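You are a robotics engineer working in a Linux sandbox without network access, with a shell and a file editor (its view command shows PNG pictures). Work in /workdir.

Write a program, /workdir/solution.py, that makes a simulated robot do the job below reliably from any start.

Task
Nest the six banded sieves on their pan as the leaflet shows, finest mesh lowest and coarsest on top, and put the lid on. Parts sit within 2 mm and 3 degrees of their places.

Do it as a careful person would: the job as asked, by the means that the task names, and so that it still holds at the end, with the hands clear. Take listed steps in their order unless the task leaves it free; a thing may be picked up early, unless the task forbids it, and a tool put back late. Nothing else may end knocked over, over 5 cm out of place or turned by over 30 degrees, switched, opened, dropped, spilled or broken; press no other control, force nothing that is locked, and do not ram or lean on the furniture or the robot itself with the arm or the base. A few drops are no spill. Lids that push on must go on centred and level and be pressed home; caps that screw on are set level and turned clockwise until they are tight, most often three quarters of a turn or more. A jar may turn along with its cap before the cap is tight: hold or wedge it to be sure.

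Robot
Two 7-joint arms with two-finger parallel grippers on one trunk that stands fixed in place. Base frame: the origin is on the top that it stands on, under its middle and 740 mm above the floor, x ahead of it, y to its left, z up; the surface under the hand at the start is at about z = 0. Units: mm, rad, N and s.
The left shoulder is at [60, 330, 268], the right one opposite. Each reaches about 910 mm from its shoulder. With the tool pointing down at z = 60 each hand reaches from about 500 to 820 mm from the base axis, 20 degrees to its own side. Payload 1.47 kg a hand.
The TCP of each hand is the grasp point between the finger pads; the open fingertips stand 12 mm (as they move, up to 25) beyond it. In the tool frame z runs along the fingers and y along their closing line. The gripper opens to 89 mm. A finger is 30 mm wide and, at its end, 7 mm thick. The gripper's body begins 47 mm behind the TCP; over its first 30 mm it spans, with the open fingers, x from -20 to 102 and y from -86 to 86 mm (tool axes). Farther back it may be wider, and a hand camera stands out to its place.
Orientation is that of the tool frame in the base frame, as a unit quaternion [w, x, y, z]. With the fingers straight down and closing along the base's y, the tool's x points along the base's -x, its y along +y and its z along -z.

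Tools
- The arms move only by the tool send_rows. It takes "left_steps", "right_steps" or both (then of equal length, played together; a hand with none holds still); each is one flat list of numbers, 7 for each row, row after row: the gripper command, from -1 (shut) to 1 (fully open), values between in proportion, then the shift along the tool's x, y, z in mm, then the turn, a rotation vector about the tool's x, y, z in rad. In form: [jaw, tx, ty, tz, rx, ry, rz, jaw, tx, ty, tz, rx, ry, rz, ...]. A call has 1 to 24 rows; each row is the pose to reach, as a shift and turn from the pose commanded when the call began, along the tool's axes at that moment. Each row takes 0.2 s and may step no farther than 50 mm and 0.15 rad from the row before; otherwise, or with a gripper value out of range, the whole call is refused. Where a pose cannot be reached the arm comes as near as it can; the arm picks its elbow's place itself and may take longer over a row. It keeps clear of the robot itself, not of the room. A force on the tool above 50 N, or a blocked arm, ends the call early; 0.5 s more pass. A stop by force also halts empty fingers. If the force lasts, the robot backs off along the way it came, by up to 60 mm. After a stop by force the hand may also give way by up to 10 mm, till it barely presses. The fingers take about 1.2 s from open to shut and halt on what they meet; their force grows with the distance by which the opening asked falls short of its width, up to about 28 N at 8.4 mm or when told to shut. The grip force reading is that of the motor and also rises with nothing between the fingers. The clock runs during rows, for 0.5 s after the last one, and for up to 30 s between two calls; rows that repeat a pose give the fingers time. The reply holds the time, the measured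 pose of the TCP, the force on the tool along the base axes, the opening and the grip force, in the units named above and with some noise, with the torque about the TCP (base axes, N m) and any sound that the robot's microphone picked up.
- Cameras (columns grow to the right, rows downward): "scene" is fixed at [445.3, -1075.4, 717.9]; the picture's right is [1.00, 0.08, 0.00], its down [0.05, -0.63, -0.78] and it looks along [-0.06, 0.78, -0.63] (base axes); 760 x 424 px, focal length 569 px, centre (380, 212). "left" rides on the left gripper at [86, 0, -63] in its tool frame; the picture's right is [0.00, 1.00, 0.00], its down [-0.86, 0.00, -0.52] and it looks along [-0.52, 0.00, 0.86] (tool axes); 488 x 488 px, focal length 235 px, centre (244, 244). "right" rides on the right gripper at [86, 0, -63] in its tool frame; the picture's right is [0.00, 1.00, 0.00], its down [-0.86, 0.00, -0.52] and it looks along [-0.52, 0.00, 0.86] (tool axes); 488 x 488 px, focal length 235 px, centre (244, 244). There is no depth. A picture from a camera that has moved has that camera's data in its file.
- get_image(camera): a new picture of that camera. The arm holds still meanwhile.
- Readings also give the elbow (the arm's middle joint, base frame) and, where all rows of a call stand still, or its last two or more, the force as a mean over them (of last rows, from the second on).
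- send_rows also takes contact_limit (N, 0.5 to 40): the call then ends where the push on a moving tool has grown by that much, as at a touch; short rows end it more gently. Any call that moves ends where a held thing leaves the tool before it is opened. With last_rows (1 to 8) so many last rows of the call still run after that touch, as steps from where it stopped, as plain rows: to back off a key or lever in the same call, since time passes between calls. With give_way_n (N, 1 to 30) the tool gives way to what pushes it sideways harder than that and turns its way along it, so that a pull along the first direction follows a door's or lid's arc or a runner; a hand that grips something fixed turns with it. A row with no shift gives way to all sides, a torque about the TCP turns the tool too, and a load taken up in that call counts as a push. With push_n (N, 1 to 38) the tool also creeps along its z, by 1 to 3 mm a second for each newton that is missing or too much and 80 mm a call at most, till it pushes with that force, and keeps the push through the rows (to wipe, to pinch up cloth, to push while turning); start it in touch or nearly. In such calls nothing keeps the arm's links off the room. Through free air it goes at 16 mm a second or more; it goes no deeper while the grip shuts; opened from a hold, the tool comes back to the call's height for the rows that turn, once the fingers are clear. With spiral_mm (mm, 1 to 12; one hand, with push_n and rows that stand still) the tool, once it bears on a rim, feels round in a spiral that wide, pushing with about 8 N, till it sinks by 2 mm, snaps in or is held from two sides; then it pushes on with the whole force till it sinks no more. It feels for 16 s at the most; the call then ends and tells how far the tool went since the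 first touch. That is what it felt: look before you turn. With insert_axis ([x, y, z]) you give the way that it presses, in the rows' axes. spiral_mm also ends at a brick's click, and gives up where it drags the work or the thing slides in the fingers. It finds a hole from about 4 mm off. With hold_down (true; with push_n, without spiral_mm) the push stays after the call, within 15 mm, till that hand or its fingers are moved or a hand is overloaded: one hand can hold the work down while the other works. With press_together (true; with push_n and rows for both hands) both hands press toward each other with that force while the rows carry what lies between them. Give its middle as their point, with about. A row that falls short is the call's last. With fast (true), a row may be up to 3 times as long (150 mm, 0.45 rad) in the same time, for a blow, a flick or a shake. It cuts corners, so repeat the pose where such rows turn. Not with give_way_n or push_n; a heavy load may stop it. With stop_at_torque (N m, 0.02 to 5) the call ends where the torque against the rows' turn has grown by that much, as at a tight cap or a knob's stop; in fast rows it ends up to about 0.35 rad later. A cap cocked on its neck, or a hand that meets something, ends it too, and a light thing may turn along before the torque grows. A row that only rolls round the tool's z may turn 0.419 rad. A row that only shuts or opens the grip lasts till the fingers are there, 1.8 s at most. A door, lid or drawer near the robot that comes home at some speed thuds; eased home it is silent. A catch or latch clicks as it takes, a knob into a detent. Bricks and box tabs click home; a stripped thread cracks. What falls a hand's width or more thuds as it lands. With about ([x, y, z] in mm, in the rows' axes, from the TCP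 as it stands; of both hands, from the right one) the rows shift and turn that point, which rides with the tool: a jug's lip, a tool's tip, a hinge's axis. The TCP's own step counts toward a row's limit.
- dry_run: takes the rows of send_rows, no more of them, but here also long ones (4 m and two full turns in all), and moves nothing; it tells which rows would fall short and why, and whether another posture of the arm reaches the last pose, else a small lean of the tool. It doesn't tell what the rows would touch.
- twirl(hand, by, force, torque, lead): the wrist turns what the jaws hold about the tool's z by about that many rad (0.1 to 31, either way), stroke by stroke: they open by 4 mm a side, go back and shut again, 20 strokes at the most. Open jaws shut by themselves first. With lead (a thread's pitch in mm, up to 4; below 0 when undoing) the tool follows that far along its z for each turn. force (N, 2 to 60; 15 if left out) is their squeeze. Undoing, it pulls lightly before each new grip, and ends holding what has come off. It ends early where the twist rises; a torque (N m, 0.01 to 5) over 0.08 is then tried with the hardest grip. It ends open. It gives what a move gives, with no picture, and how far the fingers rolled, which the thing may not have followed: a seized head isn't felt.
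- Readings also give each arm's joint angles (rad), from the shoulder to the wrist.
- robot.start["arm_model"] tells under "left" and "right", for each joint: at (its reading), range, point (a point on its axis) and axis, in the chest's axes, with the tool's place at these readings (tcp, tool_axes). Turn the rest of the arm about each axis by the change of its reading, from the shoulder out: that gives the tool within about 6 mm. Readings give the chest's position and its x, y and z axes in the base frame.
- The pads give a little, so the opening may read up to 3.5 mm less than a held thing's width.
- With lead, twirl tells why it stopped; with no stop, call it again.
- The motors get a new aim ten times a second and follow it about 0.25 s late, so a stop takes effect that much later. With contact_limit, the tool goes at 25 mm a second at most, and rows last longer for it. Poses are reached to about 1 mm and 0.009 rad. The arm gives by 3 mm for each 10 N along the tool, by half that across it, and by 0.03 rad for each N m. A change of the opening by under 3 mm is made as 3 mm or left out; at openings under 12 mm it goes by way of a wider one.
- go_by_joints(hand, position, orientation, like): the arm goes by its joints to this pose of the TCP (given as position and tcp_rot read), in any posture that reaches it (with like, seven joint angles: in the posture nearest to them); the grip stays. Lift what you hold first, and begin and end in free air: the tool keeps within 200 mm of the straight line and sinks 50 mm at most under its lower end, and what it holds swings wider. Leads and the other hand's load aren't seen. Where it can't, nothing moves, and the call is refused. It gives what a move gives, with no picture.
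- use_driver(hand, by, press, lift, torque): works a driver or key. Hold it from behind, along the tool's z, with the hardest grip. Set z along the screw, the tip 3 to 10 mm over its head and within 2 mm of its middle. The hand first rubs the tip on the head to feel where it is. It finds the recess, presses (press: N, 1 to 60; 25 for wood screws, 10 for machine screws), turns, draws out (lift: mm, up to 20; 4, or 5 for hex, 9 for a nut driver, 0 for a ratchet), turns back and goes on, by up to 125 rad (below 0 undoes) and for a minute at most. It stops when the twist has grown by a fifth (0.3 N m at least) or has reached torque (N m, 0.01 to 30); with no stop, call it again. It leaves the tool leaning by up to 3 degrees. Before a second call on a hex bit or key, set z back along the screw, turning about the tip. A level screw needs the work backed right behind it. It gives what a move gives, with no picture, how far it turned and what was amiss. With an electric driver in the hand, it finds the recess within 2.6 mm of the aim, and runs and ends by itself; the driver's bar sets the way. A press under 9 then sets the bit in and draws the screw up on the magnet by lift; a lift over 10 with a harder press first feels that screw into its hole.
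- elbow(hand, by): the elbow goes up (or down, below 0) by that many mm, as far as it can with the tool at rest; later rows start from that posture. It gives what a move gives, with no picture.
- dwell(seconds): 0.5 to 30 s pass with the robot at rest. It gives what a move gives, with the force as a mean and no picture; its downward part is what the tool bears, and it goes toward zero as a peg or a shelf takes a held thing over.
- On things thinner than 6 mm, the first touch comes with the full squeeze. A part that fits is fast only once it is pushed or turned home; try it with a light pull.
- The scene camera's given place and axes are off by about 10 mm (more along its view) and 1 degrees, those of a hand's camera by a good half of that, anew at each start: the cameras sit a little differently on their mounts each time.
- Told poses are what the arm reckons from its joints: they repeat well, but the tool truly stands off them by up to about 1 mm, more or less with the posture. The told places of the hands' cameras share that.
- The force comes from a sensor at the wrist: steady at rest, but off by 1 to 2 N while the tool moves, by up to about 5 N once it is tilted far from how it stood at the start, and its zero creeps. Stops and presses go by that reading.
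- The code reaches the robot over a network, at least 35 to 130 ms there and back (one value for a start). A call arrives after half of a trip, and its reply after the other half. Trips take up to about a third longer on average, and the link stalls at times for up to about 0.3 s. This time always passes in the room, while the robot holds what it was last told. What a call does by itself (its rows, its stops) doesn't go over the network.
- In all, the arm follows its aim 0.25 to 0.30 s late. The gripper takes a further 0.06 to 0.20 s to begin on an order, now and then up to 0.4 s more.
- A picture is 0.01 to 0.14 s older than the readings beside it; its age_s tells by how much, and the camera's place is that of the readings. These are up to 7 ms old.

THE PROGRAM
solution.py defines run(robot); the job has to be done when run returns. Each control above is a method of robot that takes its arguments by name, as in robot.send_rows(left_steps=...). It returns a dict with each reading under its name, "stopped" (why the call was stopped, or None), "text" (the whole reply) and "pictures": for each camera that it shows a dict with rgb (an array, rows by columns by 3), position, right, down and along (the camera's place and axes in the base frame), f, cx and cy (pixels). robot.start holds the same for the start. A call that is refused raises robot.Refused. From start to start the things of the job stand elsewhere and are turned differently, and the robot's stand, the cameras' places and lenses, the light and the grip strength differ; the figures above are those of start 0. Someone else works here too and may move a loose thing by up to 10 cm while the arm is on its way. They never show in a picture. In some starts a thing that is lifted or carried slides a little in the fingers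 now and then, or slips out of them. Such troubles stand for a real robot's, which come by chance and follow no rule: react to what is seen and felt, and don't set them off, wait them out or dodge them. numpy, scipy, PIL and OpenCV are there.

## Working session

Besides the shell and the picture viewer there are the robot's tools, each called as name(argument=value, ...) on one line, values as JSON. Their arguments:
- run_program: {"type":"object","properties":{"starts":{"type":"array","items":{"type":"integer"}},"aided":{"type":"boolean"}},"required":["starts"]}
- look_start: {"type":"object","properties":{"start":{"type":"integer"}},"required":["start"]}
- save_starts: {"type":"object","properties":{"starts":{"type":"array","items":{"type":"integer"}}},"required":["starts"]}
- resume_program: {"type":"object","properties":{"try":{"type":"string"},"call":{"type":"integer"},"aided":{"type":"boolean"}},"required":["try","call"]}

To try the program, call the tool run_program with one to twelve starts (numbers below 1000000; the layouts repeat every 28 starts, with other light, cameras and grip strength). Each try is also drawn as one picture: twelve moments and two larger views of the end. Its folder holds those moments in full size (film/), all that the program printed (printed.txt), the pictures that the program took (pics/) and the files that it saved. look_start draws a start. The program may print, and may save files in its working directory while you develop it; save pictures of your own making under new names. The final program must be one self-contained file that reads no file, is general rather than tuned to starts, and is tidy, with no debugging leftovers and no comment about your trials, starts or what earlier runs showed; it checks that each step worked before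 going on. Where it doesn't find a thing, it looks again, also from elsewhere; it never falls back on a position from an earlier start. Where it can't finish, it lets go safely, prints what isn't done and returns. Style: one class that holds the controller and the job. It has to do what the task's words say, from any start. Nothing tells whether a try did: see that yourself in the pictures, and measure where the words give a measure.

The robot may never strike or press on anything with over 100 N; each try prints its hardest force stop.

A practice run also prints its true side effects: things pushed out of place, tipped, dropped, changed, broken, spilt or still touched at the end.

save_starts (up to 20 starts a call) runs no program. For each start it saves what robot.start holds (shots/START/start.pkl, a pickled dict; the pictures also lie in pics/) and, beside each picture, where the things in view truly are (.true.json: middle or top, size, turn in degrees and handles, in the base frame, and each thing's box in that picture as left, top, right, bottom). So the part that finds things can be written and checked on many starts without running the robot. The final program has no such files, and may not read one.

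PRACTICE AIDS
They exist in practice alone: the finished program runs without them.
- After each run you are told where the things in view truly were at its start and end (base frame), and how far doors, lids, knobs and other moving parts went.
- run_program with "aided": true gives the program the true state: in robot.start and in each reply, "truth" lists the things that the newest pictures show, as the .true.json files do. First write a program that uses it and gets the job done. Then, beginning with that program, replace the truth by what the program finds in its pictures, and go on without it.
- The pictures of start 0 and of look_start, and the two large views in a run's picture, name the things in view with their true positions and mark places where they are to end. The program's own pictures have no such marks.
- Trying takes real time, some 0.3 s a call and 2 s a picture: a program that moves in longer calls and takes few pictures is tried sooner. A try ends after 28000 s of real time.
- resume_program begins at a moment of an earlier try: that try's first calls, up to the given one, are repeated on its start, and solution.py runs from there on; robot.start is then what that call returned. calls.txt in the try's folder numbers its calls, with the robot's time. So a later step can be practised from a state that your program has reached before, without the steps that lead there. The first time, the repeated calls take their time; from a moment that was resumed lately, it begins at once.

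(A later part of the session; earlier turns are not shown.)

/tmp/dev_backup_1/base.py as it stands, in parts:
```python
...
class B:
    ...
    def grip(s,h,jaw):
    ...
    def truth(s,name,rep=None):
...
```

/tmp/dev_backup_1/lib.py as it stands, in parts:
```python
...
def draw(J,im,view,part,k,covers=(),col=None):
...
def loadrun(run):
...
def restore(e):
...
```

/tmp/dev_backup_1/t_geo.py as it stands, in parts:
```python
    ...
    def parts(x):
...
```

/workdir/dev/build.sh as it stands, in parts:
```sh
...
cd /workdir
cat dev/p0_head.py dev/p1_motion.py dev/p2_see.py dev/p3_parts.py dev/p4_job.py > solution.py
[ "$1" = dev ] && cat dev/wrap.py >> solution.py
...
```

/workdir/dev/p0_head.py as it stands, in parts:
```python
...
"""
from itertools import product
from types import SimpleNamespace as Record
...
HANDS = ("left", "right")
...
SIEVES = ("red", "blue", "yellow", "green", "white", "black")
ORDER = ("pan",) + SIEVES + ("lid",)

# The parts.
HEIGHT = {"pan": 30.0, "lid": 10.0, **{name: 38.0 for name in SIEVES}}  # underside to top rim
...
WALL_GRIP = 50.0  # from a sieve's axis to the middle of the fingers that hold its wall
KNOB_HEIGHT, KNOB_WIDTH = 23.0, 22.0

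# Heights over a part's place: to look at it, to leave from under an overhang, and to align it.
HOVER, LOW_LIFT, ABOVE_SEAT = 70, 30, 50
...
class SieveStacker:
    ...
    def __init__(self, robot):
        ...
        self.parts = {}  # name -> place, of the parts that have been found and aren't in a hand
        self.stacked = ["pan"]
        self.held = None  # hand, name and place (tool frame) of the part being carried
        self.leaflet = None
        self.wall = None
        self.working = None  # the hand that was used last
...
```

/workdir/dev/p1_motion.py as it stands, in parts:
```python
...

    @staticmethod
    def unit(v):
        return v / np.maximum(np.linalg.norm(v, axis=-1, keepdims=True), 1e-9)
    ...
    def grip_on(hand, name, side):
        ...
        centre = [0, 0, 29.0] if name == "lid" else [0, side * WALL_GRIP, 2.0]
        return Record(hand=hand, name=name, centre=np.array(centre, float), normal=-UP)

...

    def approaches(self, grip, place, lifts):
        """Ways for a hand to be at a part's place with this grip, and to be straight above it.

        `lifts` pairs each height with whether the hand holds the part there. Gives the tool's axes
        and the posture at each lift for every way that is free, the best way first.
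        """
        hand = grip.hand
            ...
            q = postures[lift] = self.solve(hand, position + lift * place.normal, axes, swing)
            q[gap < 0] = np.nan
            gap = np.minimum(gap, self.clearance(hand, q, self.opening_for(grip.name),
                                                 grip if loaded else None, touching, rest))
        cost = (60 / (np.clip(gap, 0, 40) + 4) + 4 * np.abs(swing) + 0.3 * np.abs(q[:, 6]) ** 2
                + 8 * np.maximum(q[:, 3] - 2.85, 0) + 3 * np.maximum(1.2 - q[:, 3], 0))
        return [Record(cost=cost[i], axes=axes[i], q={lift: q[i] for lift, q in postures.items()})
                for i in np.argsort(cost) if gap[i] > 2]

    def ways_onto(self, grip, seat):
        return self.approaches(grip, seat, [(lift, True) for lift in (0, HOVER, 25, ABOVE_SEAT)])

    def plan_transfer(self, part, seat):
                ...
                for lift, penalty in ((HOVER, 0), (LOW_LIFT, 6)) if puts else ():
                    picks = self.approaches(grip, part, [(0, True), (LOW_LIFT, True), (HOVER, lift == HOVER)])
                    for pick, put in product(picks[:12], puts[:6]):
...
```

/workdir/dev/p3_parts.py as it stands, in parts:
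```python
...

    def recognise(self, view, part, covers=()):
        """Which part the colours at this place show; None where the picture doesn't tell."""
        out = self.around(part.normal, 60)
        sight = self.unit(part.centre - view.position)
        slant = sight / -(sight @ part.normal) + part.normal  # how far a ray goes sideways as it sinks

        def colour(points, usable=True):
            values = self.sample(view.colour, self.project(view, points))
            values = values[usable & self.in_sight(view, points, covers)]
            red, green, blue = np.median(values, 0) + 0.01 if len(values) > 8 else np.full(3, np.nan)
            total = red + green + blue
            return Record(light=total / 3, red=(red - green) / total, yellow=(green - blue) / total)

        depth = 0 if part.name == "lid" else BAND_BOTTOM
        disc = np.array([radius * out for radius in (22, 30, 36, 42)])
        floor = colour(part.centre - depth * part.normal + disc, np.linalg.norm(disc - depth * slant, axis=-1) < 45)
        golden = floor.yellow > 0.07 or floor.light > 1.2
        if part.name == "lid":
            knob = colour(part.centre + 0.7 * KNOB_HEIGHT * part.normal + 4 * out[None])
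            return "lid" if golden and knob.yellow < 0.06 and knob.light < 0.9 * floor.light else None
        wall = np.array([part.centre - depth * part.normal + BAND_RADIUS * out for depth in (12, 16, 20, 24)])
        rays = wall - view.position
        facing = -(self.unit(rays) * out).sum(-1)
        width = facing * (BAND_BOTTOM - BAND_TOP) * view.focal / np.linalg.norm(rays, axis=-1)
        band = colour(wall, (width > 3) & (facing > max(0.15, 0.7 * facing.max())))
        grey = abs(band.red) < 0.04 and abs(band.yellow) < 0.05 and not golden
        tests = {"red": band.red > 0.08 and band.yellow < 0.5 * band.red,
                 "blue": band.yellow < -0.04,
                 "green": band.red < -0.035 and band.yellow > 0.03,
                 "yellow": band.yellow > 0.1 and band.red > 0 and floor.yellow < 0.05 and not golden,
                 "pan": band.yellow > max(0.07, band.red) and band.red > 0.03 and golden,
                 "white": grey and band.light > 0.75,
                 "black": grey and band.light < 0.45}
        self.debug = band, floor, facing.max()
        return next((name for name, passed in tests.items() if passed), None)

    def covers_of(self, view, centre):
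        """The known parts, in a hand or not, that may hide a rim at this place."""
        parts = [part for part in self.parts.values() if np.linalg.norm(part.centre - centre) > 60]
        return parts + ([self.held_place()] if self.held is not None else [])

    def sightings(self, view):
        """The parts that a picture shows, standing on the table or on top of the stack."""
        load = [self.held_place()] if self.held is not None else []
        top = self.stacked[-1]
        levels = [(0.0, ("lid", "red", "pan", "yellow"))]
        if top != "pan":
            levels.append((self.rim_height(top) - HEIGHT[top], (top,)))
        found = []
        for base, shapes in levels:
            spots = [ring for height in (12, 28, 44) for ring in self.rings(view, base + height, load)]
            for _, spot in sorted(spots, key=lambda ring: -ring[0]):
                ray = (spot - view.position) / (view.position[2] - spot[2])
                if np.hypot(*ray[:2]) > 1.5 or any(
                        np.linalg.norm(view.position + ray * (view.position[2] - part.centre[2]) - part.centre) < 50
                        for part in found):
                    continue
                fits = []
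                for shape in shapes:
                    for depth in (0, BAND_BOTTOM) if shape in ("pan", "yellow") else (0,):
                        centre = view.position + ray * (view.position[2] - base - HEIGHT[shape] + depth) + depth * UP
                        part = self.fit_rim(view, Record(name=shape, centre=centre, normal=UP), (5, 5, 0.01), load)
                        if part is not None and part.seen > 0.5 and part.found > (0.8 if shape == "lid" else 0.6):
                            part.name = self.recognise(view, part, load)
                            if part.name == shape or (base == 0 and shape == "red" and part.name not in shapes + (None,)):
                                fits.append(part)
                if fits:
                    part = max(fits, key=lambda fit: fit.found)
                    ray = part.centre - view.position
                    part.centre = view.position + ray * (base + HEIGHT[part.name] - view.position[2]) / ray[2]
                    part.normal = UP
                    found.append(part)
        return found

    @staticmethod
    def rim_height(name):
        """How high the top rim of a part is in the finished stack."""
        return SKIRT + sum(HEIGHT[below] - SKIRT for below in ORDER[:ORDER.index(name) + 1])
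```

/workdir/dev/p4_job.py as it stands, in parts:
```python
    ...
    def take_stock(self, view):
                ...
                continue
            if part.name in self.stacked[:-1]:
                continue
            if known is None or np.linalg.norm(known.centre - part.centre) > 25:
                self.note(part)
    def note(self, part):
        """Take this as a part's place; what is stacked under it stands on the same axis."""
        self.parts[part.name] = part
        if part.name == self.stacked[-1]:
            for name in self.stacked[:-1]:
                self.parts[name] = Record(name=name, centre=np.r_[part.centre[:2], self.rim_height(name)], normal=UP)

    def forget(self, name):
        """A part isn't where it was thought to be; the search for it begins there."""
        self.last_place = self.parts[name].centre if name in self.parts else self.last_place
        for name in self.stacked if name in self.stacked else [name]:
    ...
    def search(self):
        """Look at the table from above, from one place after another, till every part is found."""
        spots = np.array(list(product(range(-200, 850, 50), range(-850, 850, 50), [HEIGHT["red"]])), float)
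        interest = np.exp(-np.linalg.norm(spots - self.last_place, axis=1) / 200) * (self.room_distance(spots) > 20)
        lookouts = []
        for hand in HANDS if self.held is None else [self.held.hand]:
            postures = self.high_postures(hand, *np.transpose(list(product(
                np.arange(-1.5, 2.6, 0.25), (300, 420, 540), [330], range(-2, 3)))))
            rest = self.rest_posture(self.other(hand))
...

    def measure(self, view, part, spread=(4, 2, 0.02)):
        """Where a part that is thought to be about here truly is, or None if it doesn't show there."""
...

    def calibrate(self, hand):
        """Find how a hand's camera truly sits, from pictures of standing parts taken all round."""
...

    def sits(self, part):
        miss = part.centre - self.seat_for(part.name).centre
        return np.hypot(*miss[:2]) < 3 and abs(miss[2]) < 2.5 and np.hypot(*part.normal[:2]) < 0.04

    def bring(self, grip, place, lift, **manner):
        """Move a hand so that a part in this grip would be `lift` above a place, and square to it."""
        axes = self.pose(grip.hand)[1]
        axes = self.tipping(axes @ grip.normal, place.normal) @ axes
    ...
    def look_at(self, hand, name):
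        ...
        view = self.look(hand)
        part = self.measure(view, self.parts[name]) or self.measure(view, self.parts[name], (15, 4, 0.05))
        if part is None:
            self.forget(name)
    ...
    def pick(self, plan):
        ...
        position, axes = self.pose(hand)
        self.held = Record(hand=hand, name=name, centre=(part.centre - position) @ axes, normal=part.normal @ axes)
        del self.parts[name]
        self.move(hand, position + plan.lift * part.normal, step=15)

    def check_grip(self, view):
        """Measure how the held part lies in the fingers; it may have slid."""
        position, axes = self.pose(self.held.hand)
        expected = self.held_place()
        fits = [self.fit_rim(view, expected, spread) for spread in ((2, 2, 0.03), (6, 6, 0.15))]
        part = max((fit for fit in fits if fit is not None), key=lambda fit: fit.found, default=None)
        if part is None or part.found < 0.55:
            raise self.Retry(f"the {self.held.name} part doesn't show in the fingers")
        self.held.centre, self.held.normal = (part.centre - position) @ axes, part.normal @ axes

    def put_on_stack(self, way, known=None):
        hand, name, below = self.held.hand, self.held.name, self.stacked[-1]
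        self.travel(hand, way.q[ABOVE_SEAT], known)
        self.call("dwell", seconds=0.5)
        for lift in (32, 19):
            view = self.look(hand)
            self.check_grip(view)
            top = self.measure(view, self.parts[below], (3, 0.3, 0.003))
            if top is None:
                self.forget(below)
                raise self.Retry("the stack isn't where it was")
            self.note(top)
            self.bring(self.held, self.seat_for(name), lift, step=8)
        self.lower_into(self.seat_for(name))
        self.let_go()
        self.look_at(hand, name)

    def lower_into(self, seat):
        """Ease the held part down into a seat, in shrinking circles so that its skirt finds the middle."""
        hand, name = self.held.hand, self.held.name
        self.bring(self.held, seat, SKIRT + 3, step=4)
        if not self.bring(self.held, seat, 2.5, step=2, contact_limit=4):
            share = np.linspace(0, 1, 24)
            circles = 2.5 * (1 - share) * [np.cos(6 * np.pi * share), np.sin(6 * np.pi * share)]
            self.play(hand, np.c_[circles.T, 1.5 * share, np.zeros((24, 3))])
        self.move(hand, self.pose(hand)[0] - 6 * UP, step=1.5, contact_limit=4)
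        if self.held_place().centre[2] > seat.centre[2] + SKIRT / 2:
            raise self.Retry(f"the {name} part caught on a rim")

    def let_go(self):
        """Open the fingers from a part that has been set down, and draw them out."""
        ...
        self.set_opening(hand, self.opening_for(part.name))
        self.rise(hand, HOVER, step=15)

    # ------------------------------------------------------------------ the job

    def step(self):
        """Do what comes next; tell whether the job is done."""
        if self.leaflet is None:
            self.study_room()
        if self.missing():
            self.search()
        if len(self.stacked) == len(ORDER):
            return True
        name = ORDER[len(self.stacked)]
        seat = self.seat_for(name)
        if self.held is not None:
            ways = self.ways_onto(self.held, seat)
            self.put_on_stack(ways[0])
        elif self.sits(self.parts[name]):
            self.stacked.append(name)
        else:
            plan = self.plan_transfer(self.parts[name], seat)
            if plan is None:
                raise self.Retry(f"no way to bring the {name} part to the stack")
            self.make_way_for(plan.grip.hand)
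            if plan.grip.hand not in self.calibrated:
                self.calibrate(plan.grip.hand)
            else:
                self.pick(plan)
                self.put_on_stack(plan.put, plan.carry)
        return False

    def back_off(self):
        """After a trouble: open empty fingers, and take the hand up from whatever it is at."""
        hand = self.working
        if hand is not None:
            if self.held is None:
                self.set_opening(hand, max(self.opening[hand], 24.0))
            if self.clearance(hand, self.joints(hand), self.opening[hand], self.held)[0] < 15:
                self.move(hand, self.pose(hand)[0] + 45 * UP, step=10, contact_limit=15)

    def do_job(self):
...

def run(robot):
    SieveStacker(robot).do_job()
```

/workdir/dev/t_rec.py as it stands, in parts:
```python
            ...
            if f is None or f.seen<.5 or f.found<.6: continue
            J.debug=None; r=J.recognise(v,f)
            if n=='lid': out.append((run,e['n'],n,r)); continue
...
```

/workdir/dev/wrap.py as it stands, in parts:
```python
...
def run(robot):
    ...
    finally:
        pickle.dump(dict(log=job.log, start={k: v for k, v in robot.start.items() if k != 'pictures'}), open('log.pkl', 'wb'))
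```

View /workdir/m1.png

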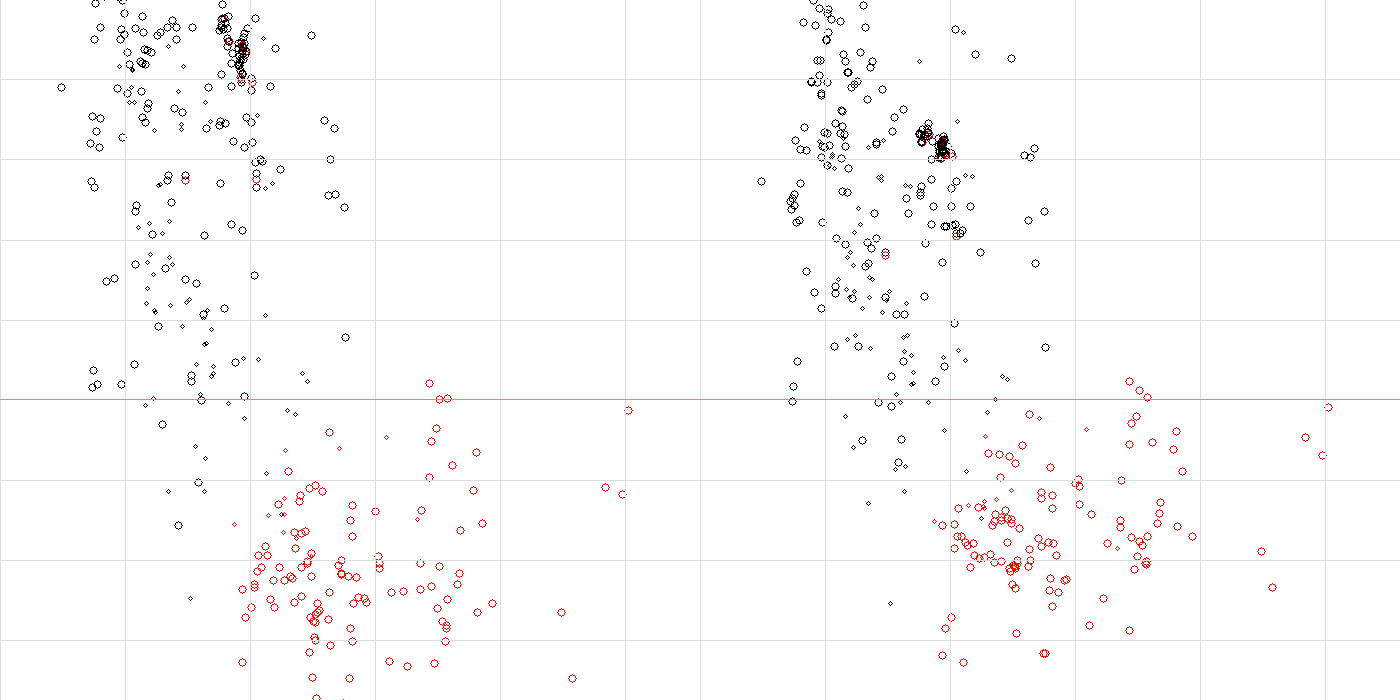

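```bash
cd /workdir/dev; cat > t_alarm.py <<'E'
exec(open('/workdir/dev/lib.py').read())
import re
ims=[]
for run in ('008_start41','008_start35'):
    L=open(f'/workdir/runs/{run}/printed.txt').read().split('\n'); log={e['n']:e for e in loadrun(run)}
    for i,l in enumerate(L):
        if "stack isn't" in l:
            n=int(re.search(r'#(\d+) look',[x for x in L[:i] if 'look' in x][-1])[1]); e=log[n]; J,v,p=restore(e)
            print(run,n,L[i-2],L[i-1]); J.check_grip(v); b=J.parts[J.stacked[-1]]; print(b.name,b.centre,e['true'].get(b.name))
            cov=J.covers_of(v,b.centre); f=J.fit_rim(v,b,(3,.3,.003),cov); print(f and (f.centre,f.seen,f.found,J.recognise(v,f,cov)),[c.name for c in cov])
            im=big(p,1.5); draw(J,im,v,f or b,1.5,cov); ims.append(im)
e={e['n']:e for e in loadrun('008_start10')}[272]; J,v,p=restore(e); im=big(p,1.5)
for s in J.sightings(v): draw(J,im,v,s,1.5); print(s.name,s.centre,s.seen,s.found)
ims.append(im)
cv2.imwrite('/workdir/m1.png',np.vstack([np.hstack(ims[:2]),np.hstack(ims[2:4])]))
E
python3 t_alarm.py
```

```text
008_start41 66     held red c[ 275.51 -270.13  109.25] tilt[-0.06  0.22] seen 0.00 found 0.00 TRUE [276.0, -270.0, 91.0] tilt 0 err [-0.47 -0.21 -0.75]       in tool [-0.04 49.86  2.55] [-0.09 -0.1 ]
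pan [ 275.75 -270.12   30.  ] {'name': 'small sieve pan', 'centre': [275.0, -250.0, 15.0], 'size': [105.0, 105.0, 30.0], 'yaw': -90.0, 'tilt': 0, 'foot_top_z': [0.0, 30.0]}
(array([ 269.79, -251.27,   30.06]), np.float64(0.4083333333333333), np.float64(0.31666666666666665), 'pan') ['white', 'yellow', 'blue', 'black', 'green', 'lid', 'red']
008_start41 189     held lid c[ 274.29 -250.28  265.27] tilt[-0.57 -0.2 ] seen 0.00 found 0.00 TRUE [274.0, -250.0, 271.0] tilt 1 err [ 0.22 -0.31  0.77]       in tool [-0.12  0.34 27.93] [-0.34  0.09]
black [ 274.47 -249.53  212.06] {'name': 'black-banded sieve', 'centre': [275.0, -249.0, 193.0], 'size': [105.0, 105.0, 38.0], 'yaw': 99.0, 'tilt': 1, 'foot_top_z': [173.0, 214.0]}
(array([ 275.46, -249.81,  212.01]), np.float64(0.325), np.float64(0.9864864864864865), 'white') ['pan', 'red', 'blue', 'yellow', 'green', 'lid']
008_start35 32     held red c[ 262.31 -263.36  108.88] tilt[0.39 0.04] seen 0.00 found 0.00 TRUE [262.0, -263.0, 90.0] tilt 0 err [ 0.18 -0.37 -0.12]       in tool [ -0.37 -50.18   3.2 ] [0.18 0.29]
pan [ 262.33 -262.87   30.  ] {'name': 'small sieve pan', 'centre': [275.0, -250.0, 15.0], 'size': [105.0, 105.0, 30.0], 'yaw': -90.0, 'tilt': 0, 'foot_top_z': [0.0, 30.0]}
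(array([ 268.15, -262.48,   30.  ]), np.float64(0.43333333333333335), np.float64(0.09836065573770492), 'pan') ['lid', 'white', 'green', 'yellow', 'blue', 'black', 'red']
lid [ 294.15 -122.25   10.  ] 1.0 1.0
pan [ 285.28 -255.37   30.  ] 0.5416666666666666 1.0
```

View /workdir/m1.png

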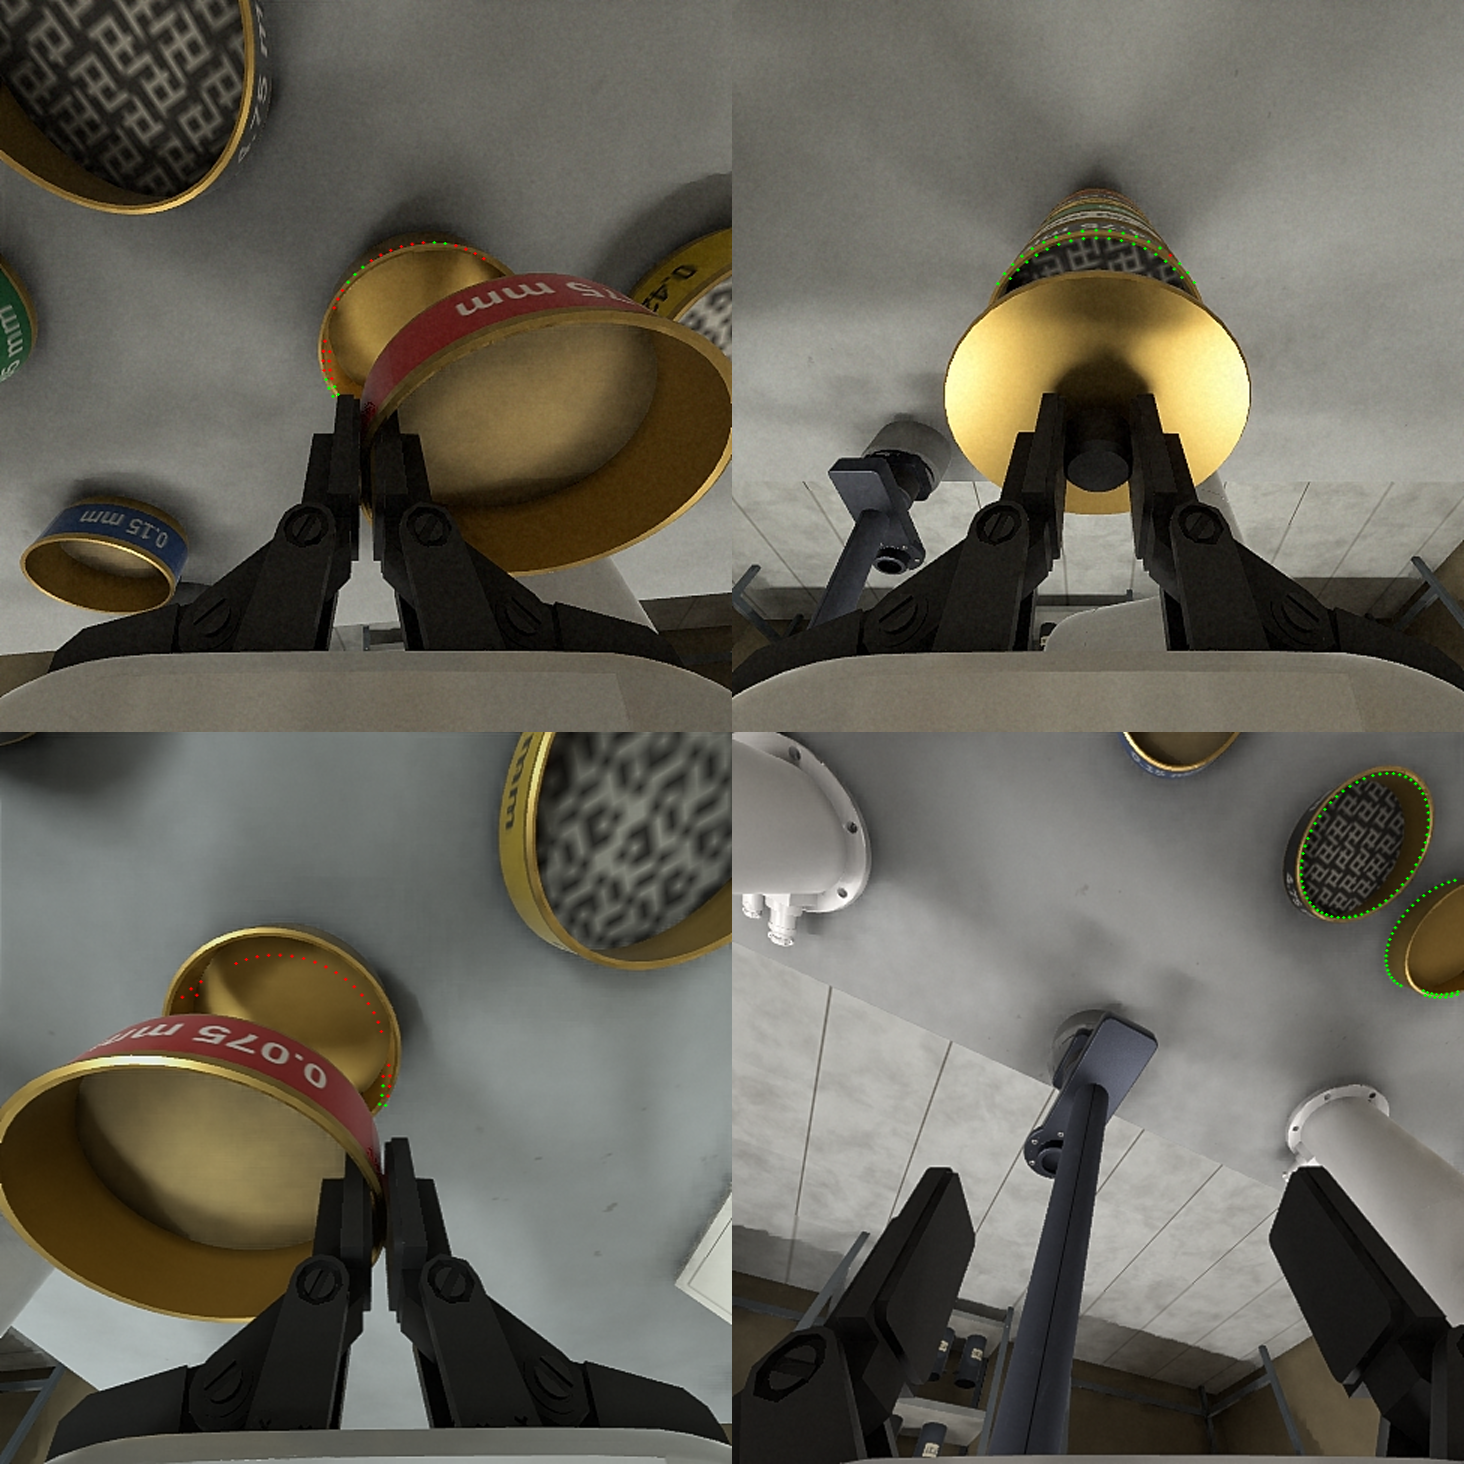

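```bash
cd /workdir/dev; cat t_plan.py; cat > t_p3.py <<'E'
exec(open('/workdir/dev/lib.py').read())
e=loadrun('008_start3')[-1]; J,v,p=restore(e); J.note(J.measure(v,J.parts['yellow'])) ; J.stacked.append('yellow'); J.note(J.parts['yellow'])
print({k:p.centre.round() for k,p in J.parts.items()},J.leaflet,J.wall)
for name in ('green','white','black','lid'):
    seat=J.seat_for(name)
    for hand in HANDS:
        for side in (1,-1):
            g=J.grip_on(hand,name,side); puts=J.ways_onto(g,seat)
            print(name,hand,side,'puts',len(puts),[len(J.approaches(g,J.parts[name],[(0,True),(LOW_LIFT,True),(HOVER,l==HOVER)])) for l in (HOVER,LOW_LIFT)], J.rest_posture(J.other(hand)).round(2))
    J.parts[name]=seat; J.stacked.append(name)
E
python3 t_p3.py
```

```text
exec(open('dev/lib.py').read())
for i in DEV:
    J,s=fresh(i); J.study_room(); J.parts=true_parts(i); J.calibrated=set(HANDS); J.working='right'
    info=[]
    for h in HANDS:
        q=J.rest_posture(h); r=J.route(h,J.joints(h),q,89)
        info.append('%s start %.0f rest %.0f %s route %s'%(h,J.clearance(h,J.joints(h),89)[0],J.clearance(h,q,89)[0],q,r and len(r)))
    print('start',i,*info)
    out=[]
    for k in ORDER[1:]:
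        t=time.time(); seat=J.seat_for(k)
        p=J.plan_transfer(J.parts[k],seat)
        if p is None: out.append('%s NONE'%k)
        else: out.append('%s %s %.1f/%.1f%s %.1fs'%(k,p.grip.hand[0],p.pick.cost,p.put.cost,'' if p.lift==HOVER else ' LOW',time.time()-t)); J.working=p.grip.hand
        J.parts[k]=seat; J.stacked.append(k)
    print('    ',' | '.join(out))
{'lid': array([ 561., -132.,   10.]), 'pan': array([160., -53.,  30.]), 'green': array([148., 227.,  38.]), 'black': array([275.,  61.,  38.]), 'white': array([ 333., -385.,   38.]), 'red': array([160., -53.,  60.]), 'blue': array([160., -53.,  90.]), 'yellow': array([160., -53., 120.])} namespace(origin=array([351.28, 127.62,   0.  ]), back=array([0.71, 0.7 , 0.  ]), across=array([ 0.7 , -0.71,  0.  ]), score=np.float64(0.5518711846831275)) namespace(normal=array([0.74, 0.68, 0.  ]), distance=np.float64(599.9783241191235), score=np.float64(17.10974016123913))
green left 1 puts 92 [0, 0] [-1.4  -0.61 -0.    1.97 -0.    1.78 -1.4 ]
green left -1 puts 88 [0, 0] [-1.4  -0.61 -0.    1.97 -0.    1.78 -1.4 ]
green right 1 puts 158 [0, 0] [ 0.3  -0.61  0.    1.97  0.    1.78 -1.4 ]
green right -1 puts 158 [0, 0] [ 0.3  -0.61  0.    1.97  0.    1.78 -1.4 ]
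white left 1 puts 100 [0, 0] [-1.4  -0.61 -0.    1.97 -0.    1.78 -1.4 ]
white left -1 puts 96 [0, 0] [-1.4  -0.61 -0.    1.97 -0.    1.78 -1.4 ]
white right 1 puts 158 [117, 117] [ 0.3  -0.61  0.    1.97  0.    1.78 -1.4 ]
white right -1 puts 158 [113, 113] [ 0.3  -0.61  0.    1.97  0.    1.78 -1.4 ]
black left 1 puts 108 [59, 59] [-1.4  -0.61 -0.    1.97 -0.    1.78 -1.4 ]
black left -1 puts 104 [52, 52] [-1.4  -0.61 -0.    1.97 -0.    1.78 -1.4 ]
black right 1 puts 158 [65, 65] [ 0.3  -0.61  0.    1.97  0.    1.78 -1.4 ]
black right -1 puts 158 [66, 66] [ 0.3  -0.61  0.    1.97  0.    1.78 -1.4 ]
lid left 1 puts 95 [63, 63] [-1.4  -0.61 -0.    1.97 -0.    1.78 -1.4 ]
lid left -1 puts 95 [63, 63] [-1.4  -0.61 -0.    1.97 -0.    1.78 -1.4 ]
lid right 1 puts 159 [94, 94] [ 0.3  -0.61  0.    1.97  0.    1.78 -1.4 ]
lid right -1 puts 159 [94, 94] [ 0.3  -0.61  0.    1.97  0.    1.78 -1.4 ]
```

View /workdir/runs/008_start3/film.png

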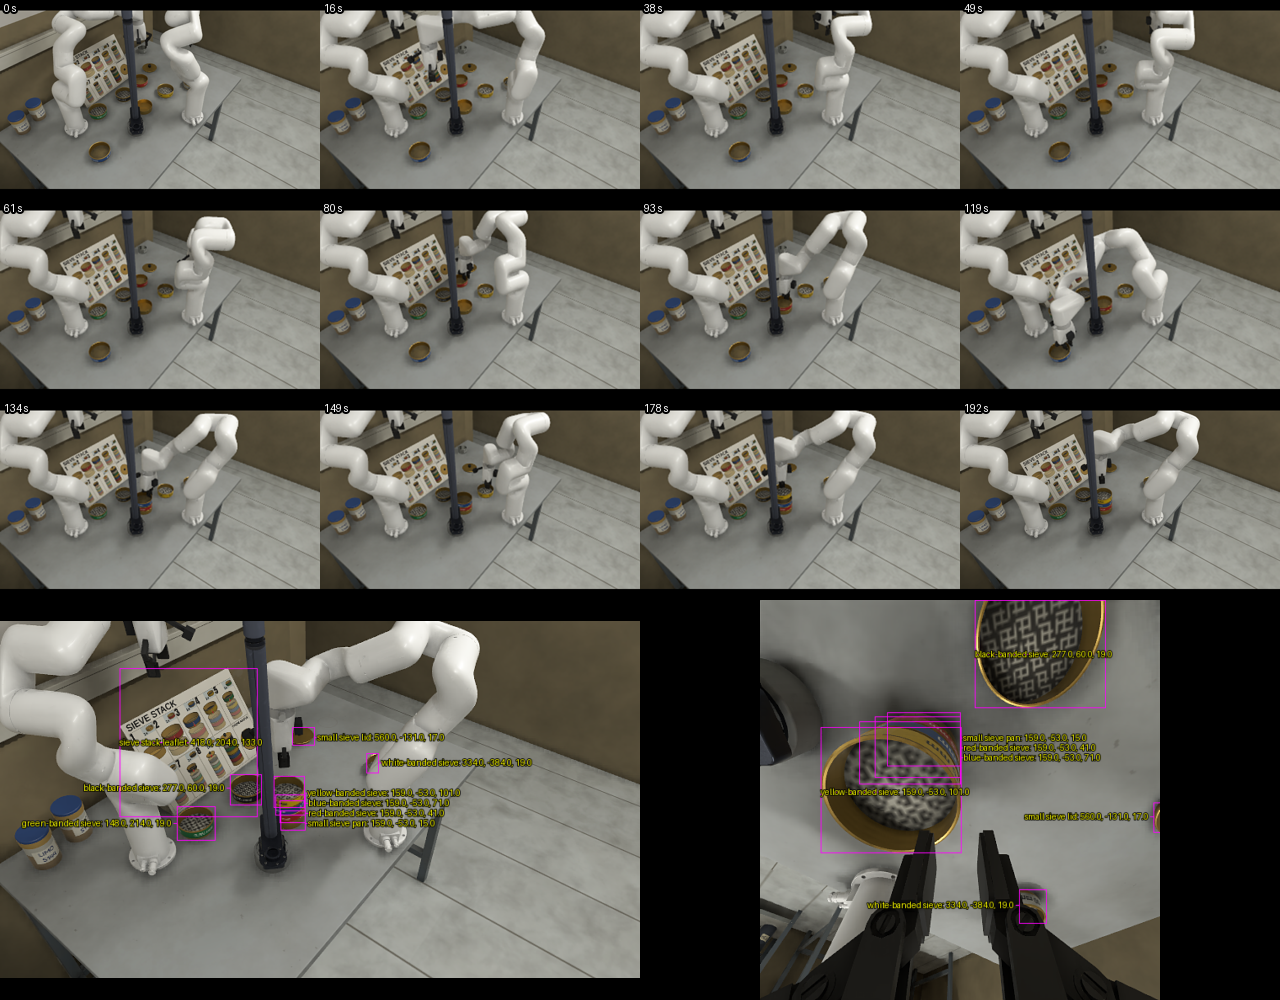

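```bash
cd /workdir/dev; cp -r /workdir/dev /tmp/dev_backup_2; python3 - <<'E'
import re
def sub(f,a,b):
    s=open(f).read(); assert s.count(a)==1,(f,a,s.count(a)); open(f,'w').write(s.replace(a,b))
def between(f,a,b,new):
    s=open(f).read(); i=s.index(a); j=s.index(b,i) if b else len(s); open(f,'w').write(s[:i]+new+s[j:])

sub('p0_head.py','KNOB_HEIGHT, KNOB_WIDTH = 23.0, 22.0\n','KNOB_HEIGHT, KNOB_WIDTH = 23.0, 22.0\nFACET = np.pi / 8  # rims aren\'t quite round: a part goes fully home once in each such turn\n')
sub('p0_head.py','from itertools import product','from collections import Counter\nfrom itertools import product')
sub('p0_head.py','''        self.stacked = ["pan"]
''','''        self.stacked = ["pan"]
        self.placings = Counter()  # how often each part has been set on the stack
        self.table_spots = []  # where parts have been seen standing on the table
''')
sub('p0_head.py','''        self.last_place =''','''        self.margin = 2.0  # the least gap between the covering spheres at a grip
        self.last_place =''')

sub('p1_motion.py','def approaches(self, grip, place, lifts):','def approaches(self, grip, place, lifts, turning=False):')
sub('p1_motion.py','''        and the posture at each lift for every way that is free, the best way first.
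''','''        and the posture at each lift for every way that is free, the best way first. With `turning`
        the hand also needs room to turn the part a little to either side.
''')
sub('p1_motion.py','q[gap < 0] = np.nan','q[gap < self.margin] = np.nan')
sub('p1_motion.py','''        cost = (60 /''','''        if turning:
            gap = ndimage.minimum_filter1d(gap.reshape(-1, 36), 3, mode="wrap").ravel()
        cost = (60 /''')
sub('p1_motion.py','''        cost = (60 / (np.clip(gap, 0, 40) + 4) +''','''        cost = (60 / (np.clip(gap, 0, 40) + 4) - np.minimum(gap, 0) +''')
sub('p1_motion.py','if gap[i] > 2]','if gap[i] > self.margin]')
sub('p1_motion.py','''for lift in (0, HOVER, 25, ABOVE_SEAT)])''','''for lift in (0, HOVER, 25, ABOVE_SEAT)], True)''')
sub('p1_motion.py','return Record(hand=hand, name=name, centre=np.array(centre, float), normal=-UP)','return Record(hand=hand, name=name, centre=np.array(centre, float), normal=-UP)')
sub('p1_motion.py','[(0, True), (LOW_LIFT, True), (HOVER, lift == HOVER)]','[(0, False), (LOW_LIFT, True), (HOVER, lift == HOVER)]')

between('p3_parts.py','    def recognise(','    def covers_of','''    def recognise(self, view, part, covers=()):
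        """Which part the colours at this place show; None where the picture doesn't tell."""
        def colours(points):
            red, green, blue = cv2.split(self.sample(view.colour, self.project(view, points)) + 0.01)
            total = red + green + blue
            return total / 3, (red - green) / total, (green - blue) / total, self.in_sight(view, points, covers)

        out = self.around(part.normal, 120)
        sight = self.unit(part.centre - view.position)
        slant = sight / -(sight @ part.normal) + part.normal  # how far a ray goes sideways as it sinks
        depth = 0 if part.name == "lid" else BAND_BOTTOM
        disc = np.array([radius * out for radius in (22, 30, 36, 42)])
        light, _, yellow, seen = colours(part.centre - depth * part.normal + disc)
        seen &= np.linalg.norm(disc - depth * slant, axis=-1) < 45
        brass = np.mean(((yellow > 0.06) | (light > 1.2))[seen]) if seen.sum() > 15 else np.nan
        if part.name == "lid":
            knob_light, _, knob_yellow, _ = colours(part.centre + 0.7 * KNOB_HEIGHT * part.normal + 4 * out[None])
            dark = brass > 0.75 and np.median(knob_light) < 0.9 * np.median(light[seen])
            return "lid" if dark and np.median(knob_yellow) < 0.06 else None

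        wall = np.array([part.centre - depth * part.normal + BAND_RADIUS * out for depth in range(8, 25, 2)])
        rays = wall[4] - view.position
        facing = -(self.unit(rays) * out).sum(-1)
        width = facing * (BAND_BOTTOM - BAND_TOP) * view.focal / np.linalg.norm(rays, axis=-1)
        light, red, yellow, seen = colours(wall)
        seen = seen.all(0) & (width > 3) & (facing > max(0.15, 0.5 * facing.max()))
        if seen.sum() < 6:
            return None
        lettering = 2 * np.log(light[3:6].mean(0) / light[[0, -1]].mean(0))[seen].mean()  # lighter than the band
        light, red, yellow = (np.median(values[2:, seen]) for values in (light, red, yellow))
        grey = abs(red) < 0.04 and abs(yellow) < 0.05 and not brass > 0.5
        tests = {"red": red > 0.08 and yellow < 0.5 * red,
                 "blue": yellow < -0.04,
                 "green": red < -0.035 and yellow > 0.03,
                 "yellow": yellow > 0.1 and red > 0 and brass < 0.4,
                 "pan": yellow > max(0.07, red) and red > 0.03 and brass > 0.75,
                 "white": grey and light > 0.45 and light - lettering > 0.75 and width.max() > 5.5,
                 "black": grey and light - lettering < 0.5}
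        return next((name for name, passed in tests.items() if passed), None)

''')
between('p3_parts.py','    def sightings(','    @staticmethod\n    def rim_height','''    def sightings(self, view):
        """The parts that a picture shows, standing on the table or as the top of the stack."""
        load = [self.held_place()] if self.held is not None else []
        top = self.stacked[-1]
        levels = [(self.rim_height(top) - HEIGHT[top], (top,))] * (top != "pan") + [(0.0, SHAPES)]
        found = []
        for base, shapes in levels:
            spots = [ring for height in (12, 28, 44) for ring in self.rings(view, base + height, load)]
            for _, spot in sorted(spots, key=lambda ring: -ring[0]):
                ray = spot - view.position
                if np.hypot(*ray[:2]) > -1.5 * ray[2] or any(np.linalg.norm(
                        self.seen_at(view, spot, part.centre[2]) - part.centre) < 50 for part in found):
                    continue
                fits = [self.standing_at(view, spot, shape, base, load) for shape in shapes]
                fits = [fit for fit in fits if fit and (fit.name == top if base else fit.name not in self.stacked[1:])]
                if fits:
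                    found.append(max(fits, key=lambda fit: fit.found))
        return found

    @staticmethod
    def seen_at(view, point, height):
        """The place at this height that a camera sees in line with a point."""
        ray = point - view.position
        return view.position + ray * (height - view.position[2]) / ray[2]

    def standing_at(self, view, spot, shape, base, covers):
        """The part of this shape, standing at the height `base`, that a ring of brass belongs to."""
        height = base + HEIGHT[shape]
        for depth in (0, BAND_BOTTOM) if shape in ("pan", "yellow") else (0,):
            centre = self.seen_at(view, spot, height - depth) + depth * UP
            part = self.fit_rim(view, Record(name=shape, centre=centre, normal=UP), (5, 5, 0.01), covers)
            if part is None or part.seen < 0.5 or part.found < (0.8 if shape == "lid" else 0.6):
                continue
            part.name = self.recognise(view, part, covers)
            alike = part.name == shape or (shape == "red" and part.name not in SHAPES + (None,))
            if alike and abs(part.centre[2] - height) < 10 + 0.03 * (view.position[2] - height):
                part.centre, part.normal = self.seen_at(view, part.centre, height), UP
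                return part
        return None

''')
sub('p0_head.py','''ORDER = ("pan",) + SIEVES + ("lid",)
''','''ORDER = ("pan",) + SIEVES + ("lid",)
SHAPES = ("red", "pan", "yellow", "lid")  # in outline, the other sieves look like the red one
''')

f='p4_job.py'
sub(f,'''        self.parts[part.name] = part
        if part.name == self.stacked[-1]:''','''        self.parts[part.name] = part
        if part.centre[2] < HEIGHT[part.name] + 4:
            self.table_spots.append(part.centre * [1, 1, 0])
        if part.name == self.stacked[-1]:''')
sub(f,'''            if part.name in self.stacked[:-1]:
                continue
''','''            if part.name in self.stacked[:-1]:
                continue
''')
sub(f,'''        spots = np.array(list(product(range(-200, 850, 50), range(-850, 850, 50), [HEIGHT["red"]])), float)
        interest = np.exp(-np.linalg.norm(spots - self.last_place, axis=1) / 200) * (self.room_distance(spots) > 20)
''','''        top = self.stacked[-1]
        level = HEIGHT["red"] if top in self.parts else self.rim_height(top)
        spots = np.array(list(product(range(-200, 850, 50), range(-850, 850, 50), [level])), float)
        interest = np.exp(-np.hypot(*(spots - self.last_place)[:, :2].T) / 200) * (self.room_distance(spots) > 20)
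        height = max(level + 170, 300) + self.random.uniform(0, 50)
''')
sub(f,'np.arange(-1.5, 2.6, 0.25), (300, 420, 540), [330], range(-2, 3)','np.arange(self.random.uniform(-1.6, -1.35), 2.6, 0.25), (300, 420, 540), [height], range(-2, 3)')
between(f,'    def measure(','    def calibrate','''    def measure(self, view, part, *spreads):
        """Where a part that is thought to be about here truly is, or None if it doesn't show there."""
        covers = self.covers_of(view, part.centre)
        for spread in spreads:
            fit = self.fit_rim(view, part, spread, covers)
            if fit is not None and fit.found > 0.6 and (
                    part.name in self.stacked[1:] or self.recognise(view, fit, covers) in (part.name, None)):
                return fit
        return None

''')
between(f,'    def sits(','    def bring','''    def sits(self, part):
        """Whether a part is home on the stack; one that is only just high is set on a few times more."""
        miss = part.centre - self.seat_for(part.name).centre
        slack = 1.6 if part.name == "lid" or self.placings[part.name] > 2 else 0.75
        return np.hypot(*miss[:2]) < 5 and -3 < miss[2] < slack and np.hypot(*part.normal[:2]) < 0.04

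''')
sub(f,'''        part = self.measure(view, self.parts[name]) or self.measure(view, self.parts[name], (15, 4, 0.05))
''','''        tilt = 0.003 if name == "lid" else 0.02  # the outline of the lid tells little of its tilt
        part = self.measure(view, self.parts[name], (4, 2, tilt), (15, 4, tilt), (12, 12, 0.2))
''')
sub(f,'''        self.held = Record(hand=hand, name=name, centre=(part.centre - position) @ axes, normal=part.normal @ axes)
''','''        self.held = Record(hand=hand, name=name, centre=(part.centre - position) @ axes,
                           normal=part.normal @ axes, tries=0)
''')
between(f,'    def check_grip(','    def let_go','''    def check_grip(self, view):
        """Measure how the held part lies in the fingers; it may have slid."""
        position, axes = self.pose(self.held.hand)
        best = Record(found=0.5)
        for spread in ((2, 2, 0.003 if self.held.name == "lid" else 0.03), (6, 6, 0.15), (10, 10, 0.3)):
            fit = self.fit_rim(view, self.held_place(), spread)
            if fit is not None and fit.found > best.found + 0.05:
                best = fit
        if best.found == 0.5:
            raise self.Retry(f"the {self.held.name} part doesn't show in the fingers")
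        self.held.centre, self.held.normal = (best.centre - position) @ axes, best.normal @ axes

    def put_on_stack(self, way, known=None):
        hand, name, below = self.held.hand, self.held.name, self.stacked[-1]
        self.held.tries += 1
        self.travel(hand, way.q[ABOVE_SEAT], known)
        self.call("dwell", seconds=0.5)
        for lift in (32, 19):
            view = self.look(hand)
            self.check_grip(view)
            top = self.measure(view, self.parts[below], (3, 0.3, 0.003), (15, 0.3, 0.003))
            if top is None:
                self.forget(below)
                raise self.Retry("the stack isn't where it was")
            self.note(top)
            self.bring(self.held, self.seat_for(name), lift, step=8)
        self.lower_into(self.seat_for(name))
        self.placings[name] += 1
        self.let_go()

    def lower_into(self, seat):
        """Ease the held part into a seat, and leave it at the turn at which it sinks deepest."""
        self.bring(self.held, seat, SKIRT + 3, step=4)
        self.bring(self.held, seat, -3, step=2, contact_limit=3)
        if self.press() > seat.centre[2] + SKIRT / 2:
            raise self.Retry(f"the {self.held.name} part caught on the rim under it")
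        turns = FACET * (np.arange(4) - 1.5) / 4
        heights = [self.press(turn) for turn in np.diff(turns, prepend=0)]
        best = np.angle(-np.exp(2j * np.pi * turns / FACET) @ heights) * FACET / (2 * np.pi)
        self.press(best - turns[-1])

    def press(self, turn=None):
        """Press the held part down lightly, after lifting and turning it; tell how high it then is."""
        hand, axis = self.held.hand, self.held.normal
        if turn is not None:
            rows = [np.r_[6 * axis, share * turn * axis] for share in (0, 0, 1 / 3, 2 / 3, 1, 1)]
            self.play(hand, rows, about=self.held.centre.tolist())
        self.play(hand, np.zeros((7, 6)), push_n=4)
        return self.held_place().centre[2]

    def free_places(self, name):
        """Places for a part on the bare table, among those where parts have stood; near the stack first."""
        spots = np.unique(np.round(np.array(self.table_spots) / 20), axis=0) * 20
        spots = np.unique(np.round((spots[:, None] + spots).reshape(-1, 3) / 80), axis=0) * 40 + HEIGHT[name] * UP
        gaps = [np.hypot(*(spots - part.centre)[:, :2].T) - 2 * RADIUS for part in self.parts.values()]
        spots = spots[np.min(gaps + [self.room_distance(spots) - RADIUS], axis=0) > 30]
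        stack = self.parts["pan"].centre if "pan" in self.parts else self.last_place
        return [Record(name=name, centre=spot, normal=UP)
                for spot in spots[np.argsort(np.linalg.norm(spots - stack, axis=1))][:16]]

    def put_on_table(self, places, known=None):
        """Set the held part down at the first of these places that it can be brought to."""
        hand = self.held.hand
        for place in places:
            for way in self.ways_onto(self.held, place)[:2]:
                path = self.route(hand, self.joints(hand), way.q[ABOVE_SEAT], 5.0, self.held, known=known)
                if path:
                    self.travel(hand, path[-1], path)
                    self.bring(self.held, place, -10, step=3, contact_limit=4)
                    return self.let_go()
        raise self.Retry(f"no place to set the {self.held.name} part down")

''')
between(f,'        self.rise(hand, HOVER, step=15)\n',None,'''        self.rise(hand, HOVER, step=15)
        self.look_at(hand, part.name)

    # ------------------------------------------------------------------ the job

    def fetch(self, part, seat):
        """Bring a part onto the stack, or else to a place from which it can be brought there."""
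        plan, stop = self.plan_transfer(part, seat), None
        if plan is None and self.margin <= 0:
            for stop in self.free_places(part.name):
                plan = self.plan_transfer(stop, seat) and self.plan_transfer(part, stop)
                if plan:
                    break
        if plan is None:
            self.margin = max(self.margin - 2, -6)
            self.forget(part.name)
            raise self.Retry(f"no way to bring the {part.name} part to the stack")
        self.make_way_for(plan.grip.hand)
        if plan.grip.hand not in self.calibrated:
            return self.calibrate(plan.grip.hand)
        self.pick(plan)
        if stop is None:
            self.put_on_stack(plan.put, plan.carry)
        else:
            self.put_on_table([stop], plan.carry)

    def step(self):
        """Do what comes next."""
        if self.leaflet is None:
            self.study_room()
        if self.missing():
            self.search()
        name = ORDER[len(self.stacked)]
        seat = self.seat_for(name)
        if self.held is not None:
            ways = self.held.tries < 3 and self.ways_onto(self.held, seat)
            if ways:
                self.put_on_stack(ways[0])
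            else:
                self.put_on_table(self.free_places(name))
        elif self.sits(self.parts[name]):
            self.stacked.append(name)
            self.margin = 2.0
        else:
            self.fetch(self.parts[name], seat)

    def back_off(self):
        """After a trouble: open empty fingers, and take the hand up from whatever it is at."""
        hand = self.working
        if hand is not None:
            if self.held is None:
                self.set_opening(hand, max(self.opening[hand], 24.0))
            if self.clearance(hand, self.joints(hand), self.opening[hand], self.held)[0] < 15:
                self.move(hand, self.pose(hand)[0] + 45 * UP, step=10, contact_limit=15)

    def withdraw(self):
        """Set down what is still held, and take the hands out of the way."""
        if self.held is not None:
            self.put_on_table(self.free_places(self.held.name))
        if self.working is not None:
            self.travel(self.working, self.rest_posture(self.working))

    def attempt(self, action):
        """Run a step; after a trouble, get clear so that the next one can begin. Tell if it worked."""
        try:
            action()
            return True
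        except (self.Retry, ArithmeticError, ValueError) as trouble:
            print(f"Trouble: {trouble}.")
            if action != self.back_off:
                self.attempt(self.back_off)
            return False

    def do_job(self):
        troubles = 0
        while len(self.stacked) < len(ORDER) and troubles < 25 and max(self.placings.values(), default=0) < 10:
            troubles += not self.attempt(self.step)
        any(self.attempt(self.withdraw) for _ in range(3))
        if len(self.stacked) == len(ORDER):
            print("Done: the six sieves are nested on their pan, with the lid on.")
        else:
            print("Not done. Not seated on the stack: " + ", ".join(ORDER[len(self.stacked):]) + ".")


def run(robot):
    SieveStacker(robot).do_job()
''')
sub('wrap.py','''def run(robot):''','''    def press(self, turn=None):
        z = super().press(turn); print('    PRESSED', self.held.name, turn and round(np.degrees(turn), 1), '%.2f' % (z - self.seat_for(self.held.name).centre[2])); return z
    def sits(self, part):
        ok = super().sits(part); seat = self.seat_for(part.name); a, b = self.truth.get(self.stacked[-1]), self.truth.get(part.name)
        if np.linalg.norm(part.centre - seat.centre) < 15:
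            print('RESULT', part.name, ok, 'miss', part.centre - seat.centre, 'abs %.2f' % (part.centre[2] - self.rim_height(part.name)), 'tilt', np.degrees(part.normal[:2]), a and b and (b['centre'][2], (b['yaw'] - a['yaw'] + 11.25) % 22.5 - 11.25))
        return ok
    def attempt(self, action):
        def loud():
            try: action()
            except (ArithmeticError, ValueError): traceback.print_exc(file=__import__('sys').stdout); raise
        return super().attempt(action if action == self.back_off else loud)
def run(robot):''')
sub('wrap.py',"open('log.pkl', 'wb'))","open('log.pkl', 'wb'))\n        print('=' * 1700)")
E
grep -n "self.measure(" p4_job.py; ./build.sh dev
sed -i "s/J.debug=None; r=J.recognise(v,f)/r=J.recognise(v,f); out.append((run,e['n'],n,r)); continue/" t_rec.py
(python3 t_rec.py 008_start9 008_start12 008_start1 008_start3 008_start6 008_start11 008_start28 &  python3 t_rec.py 008_start10 008_start41 008_start30 008_start33 008_start35; wait); python3 - <<'E'
import pickle,glob,numpy as np,collections
R=sum((pickle.load(open(f,'rb')) for f in glob.glob('/tmp/rec_*.pkl')),[])
print(collections.Counter((r[2],r[3]) for r in R))
print([r for r in R if r[3] not in (r[2],None)])
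E
cat t_sight.py
```

```text
126:                fit = np.hypot(*ray[:2]) < -1.2 * ray[2] and self.measure(view, part, spread)
180:        part = self.measure(view, self.parts[name], (4, 2, tilt), (15, 4, tilt), (12, 12, 0.2))
226:            top = self.measure(view, self.parts[below], (3, 0.3, 0.003), (15, 0.3, 0.003))
1217 solution.py
Counter({('black', 'black'): 117, ('green', 'green'): 97, ('yellow', 'yellow'): 90, ('pan', 'pan'): 86, ('red', 'red'): 86, ('blue', 'blue'): 84, ('lid', 'lid'): 70, ('white', 'white'): 54, ('blue', None): 40, ('black', None): 37, ('white', None): 35, ('pan', None): 32, ('green', None): 31, ('red', None): 14, ('yellow', None): 11, ('lid', None): 1, ('black', 'pan'): 1})
[('008_start41', 193, 'black', 'pan')]
exec(open('dev/lib.py').read())
for i in DEV:
    J,s=fresh(i); J.leaflet=true_leaflet(things(i)['sieve stack leaflet']); P=true_parts(i)
    for c in HANDS:
        v=J.prepare(c,s['pictures'][c]); t=time.time(); S=J.sightings(v); t=time.time()-t
        hit={p.name for p in S}
        miss=['%s(%.2f,%.1f)'%(k,J.rim_edges(v,p,())[3][0].mean(),np.hypot(*(p.centre-v.position)[:2])/(v.position[2]-38)) for k,p in P.items() if k not in hit and J.rim_edges(v,p,())[3][0].mean()>.5]
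        print(i,c,'; '.join('%s f%.2f e%.0f'%(p.name,p.found,np.linalg.norm(p.centre-P[p.name].centre)) for p in S),'MISS',*miss,'%.1fs'%t)
```

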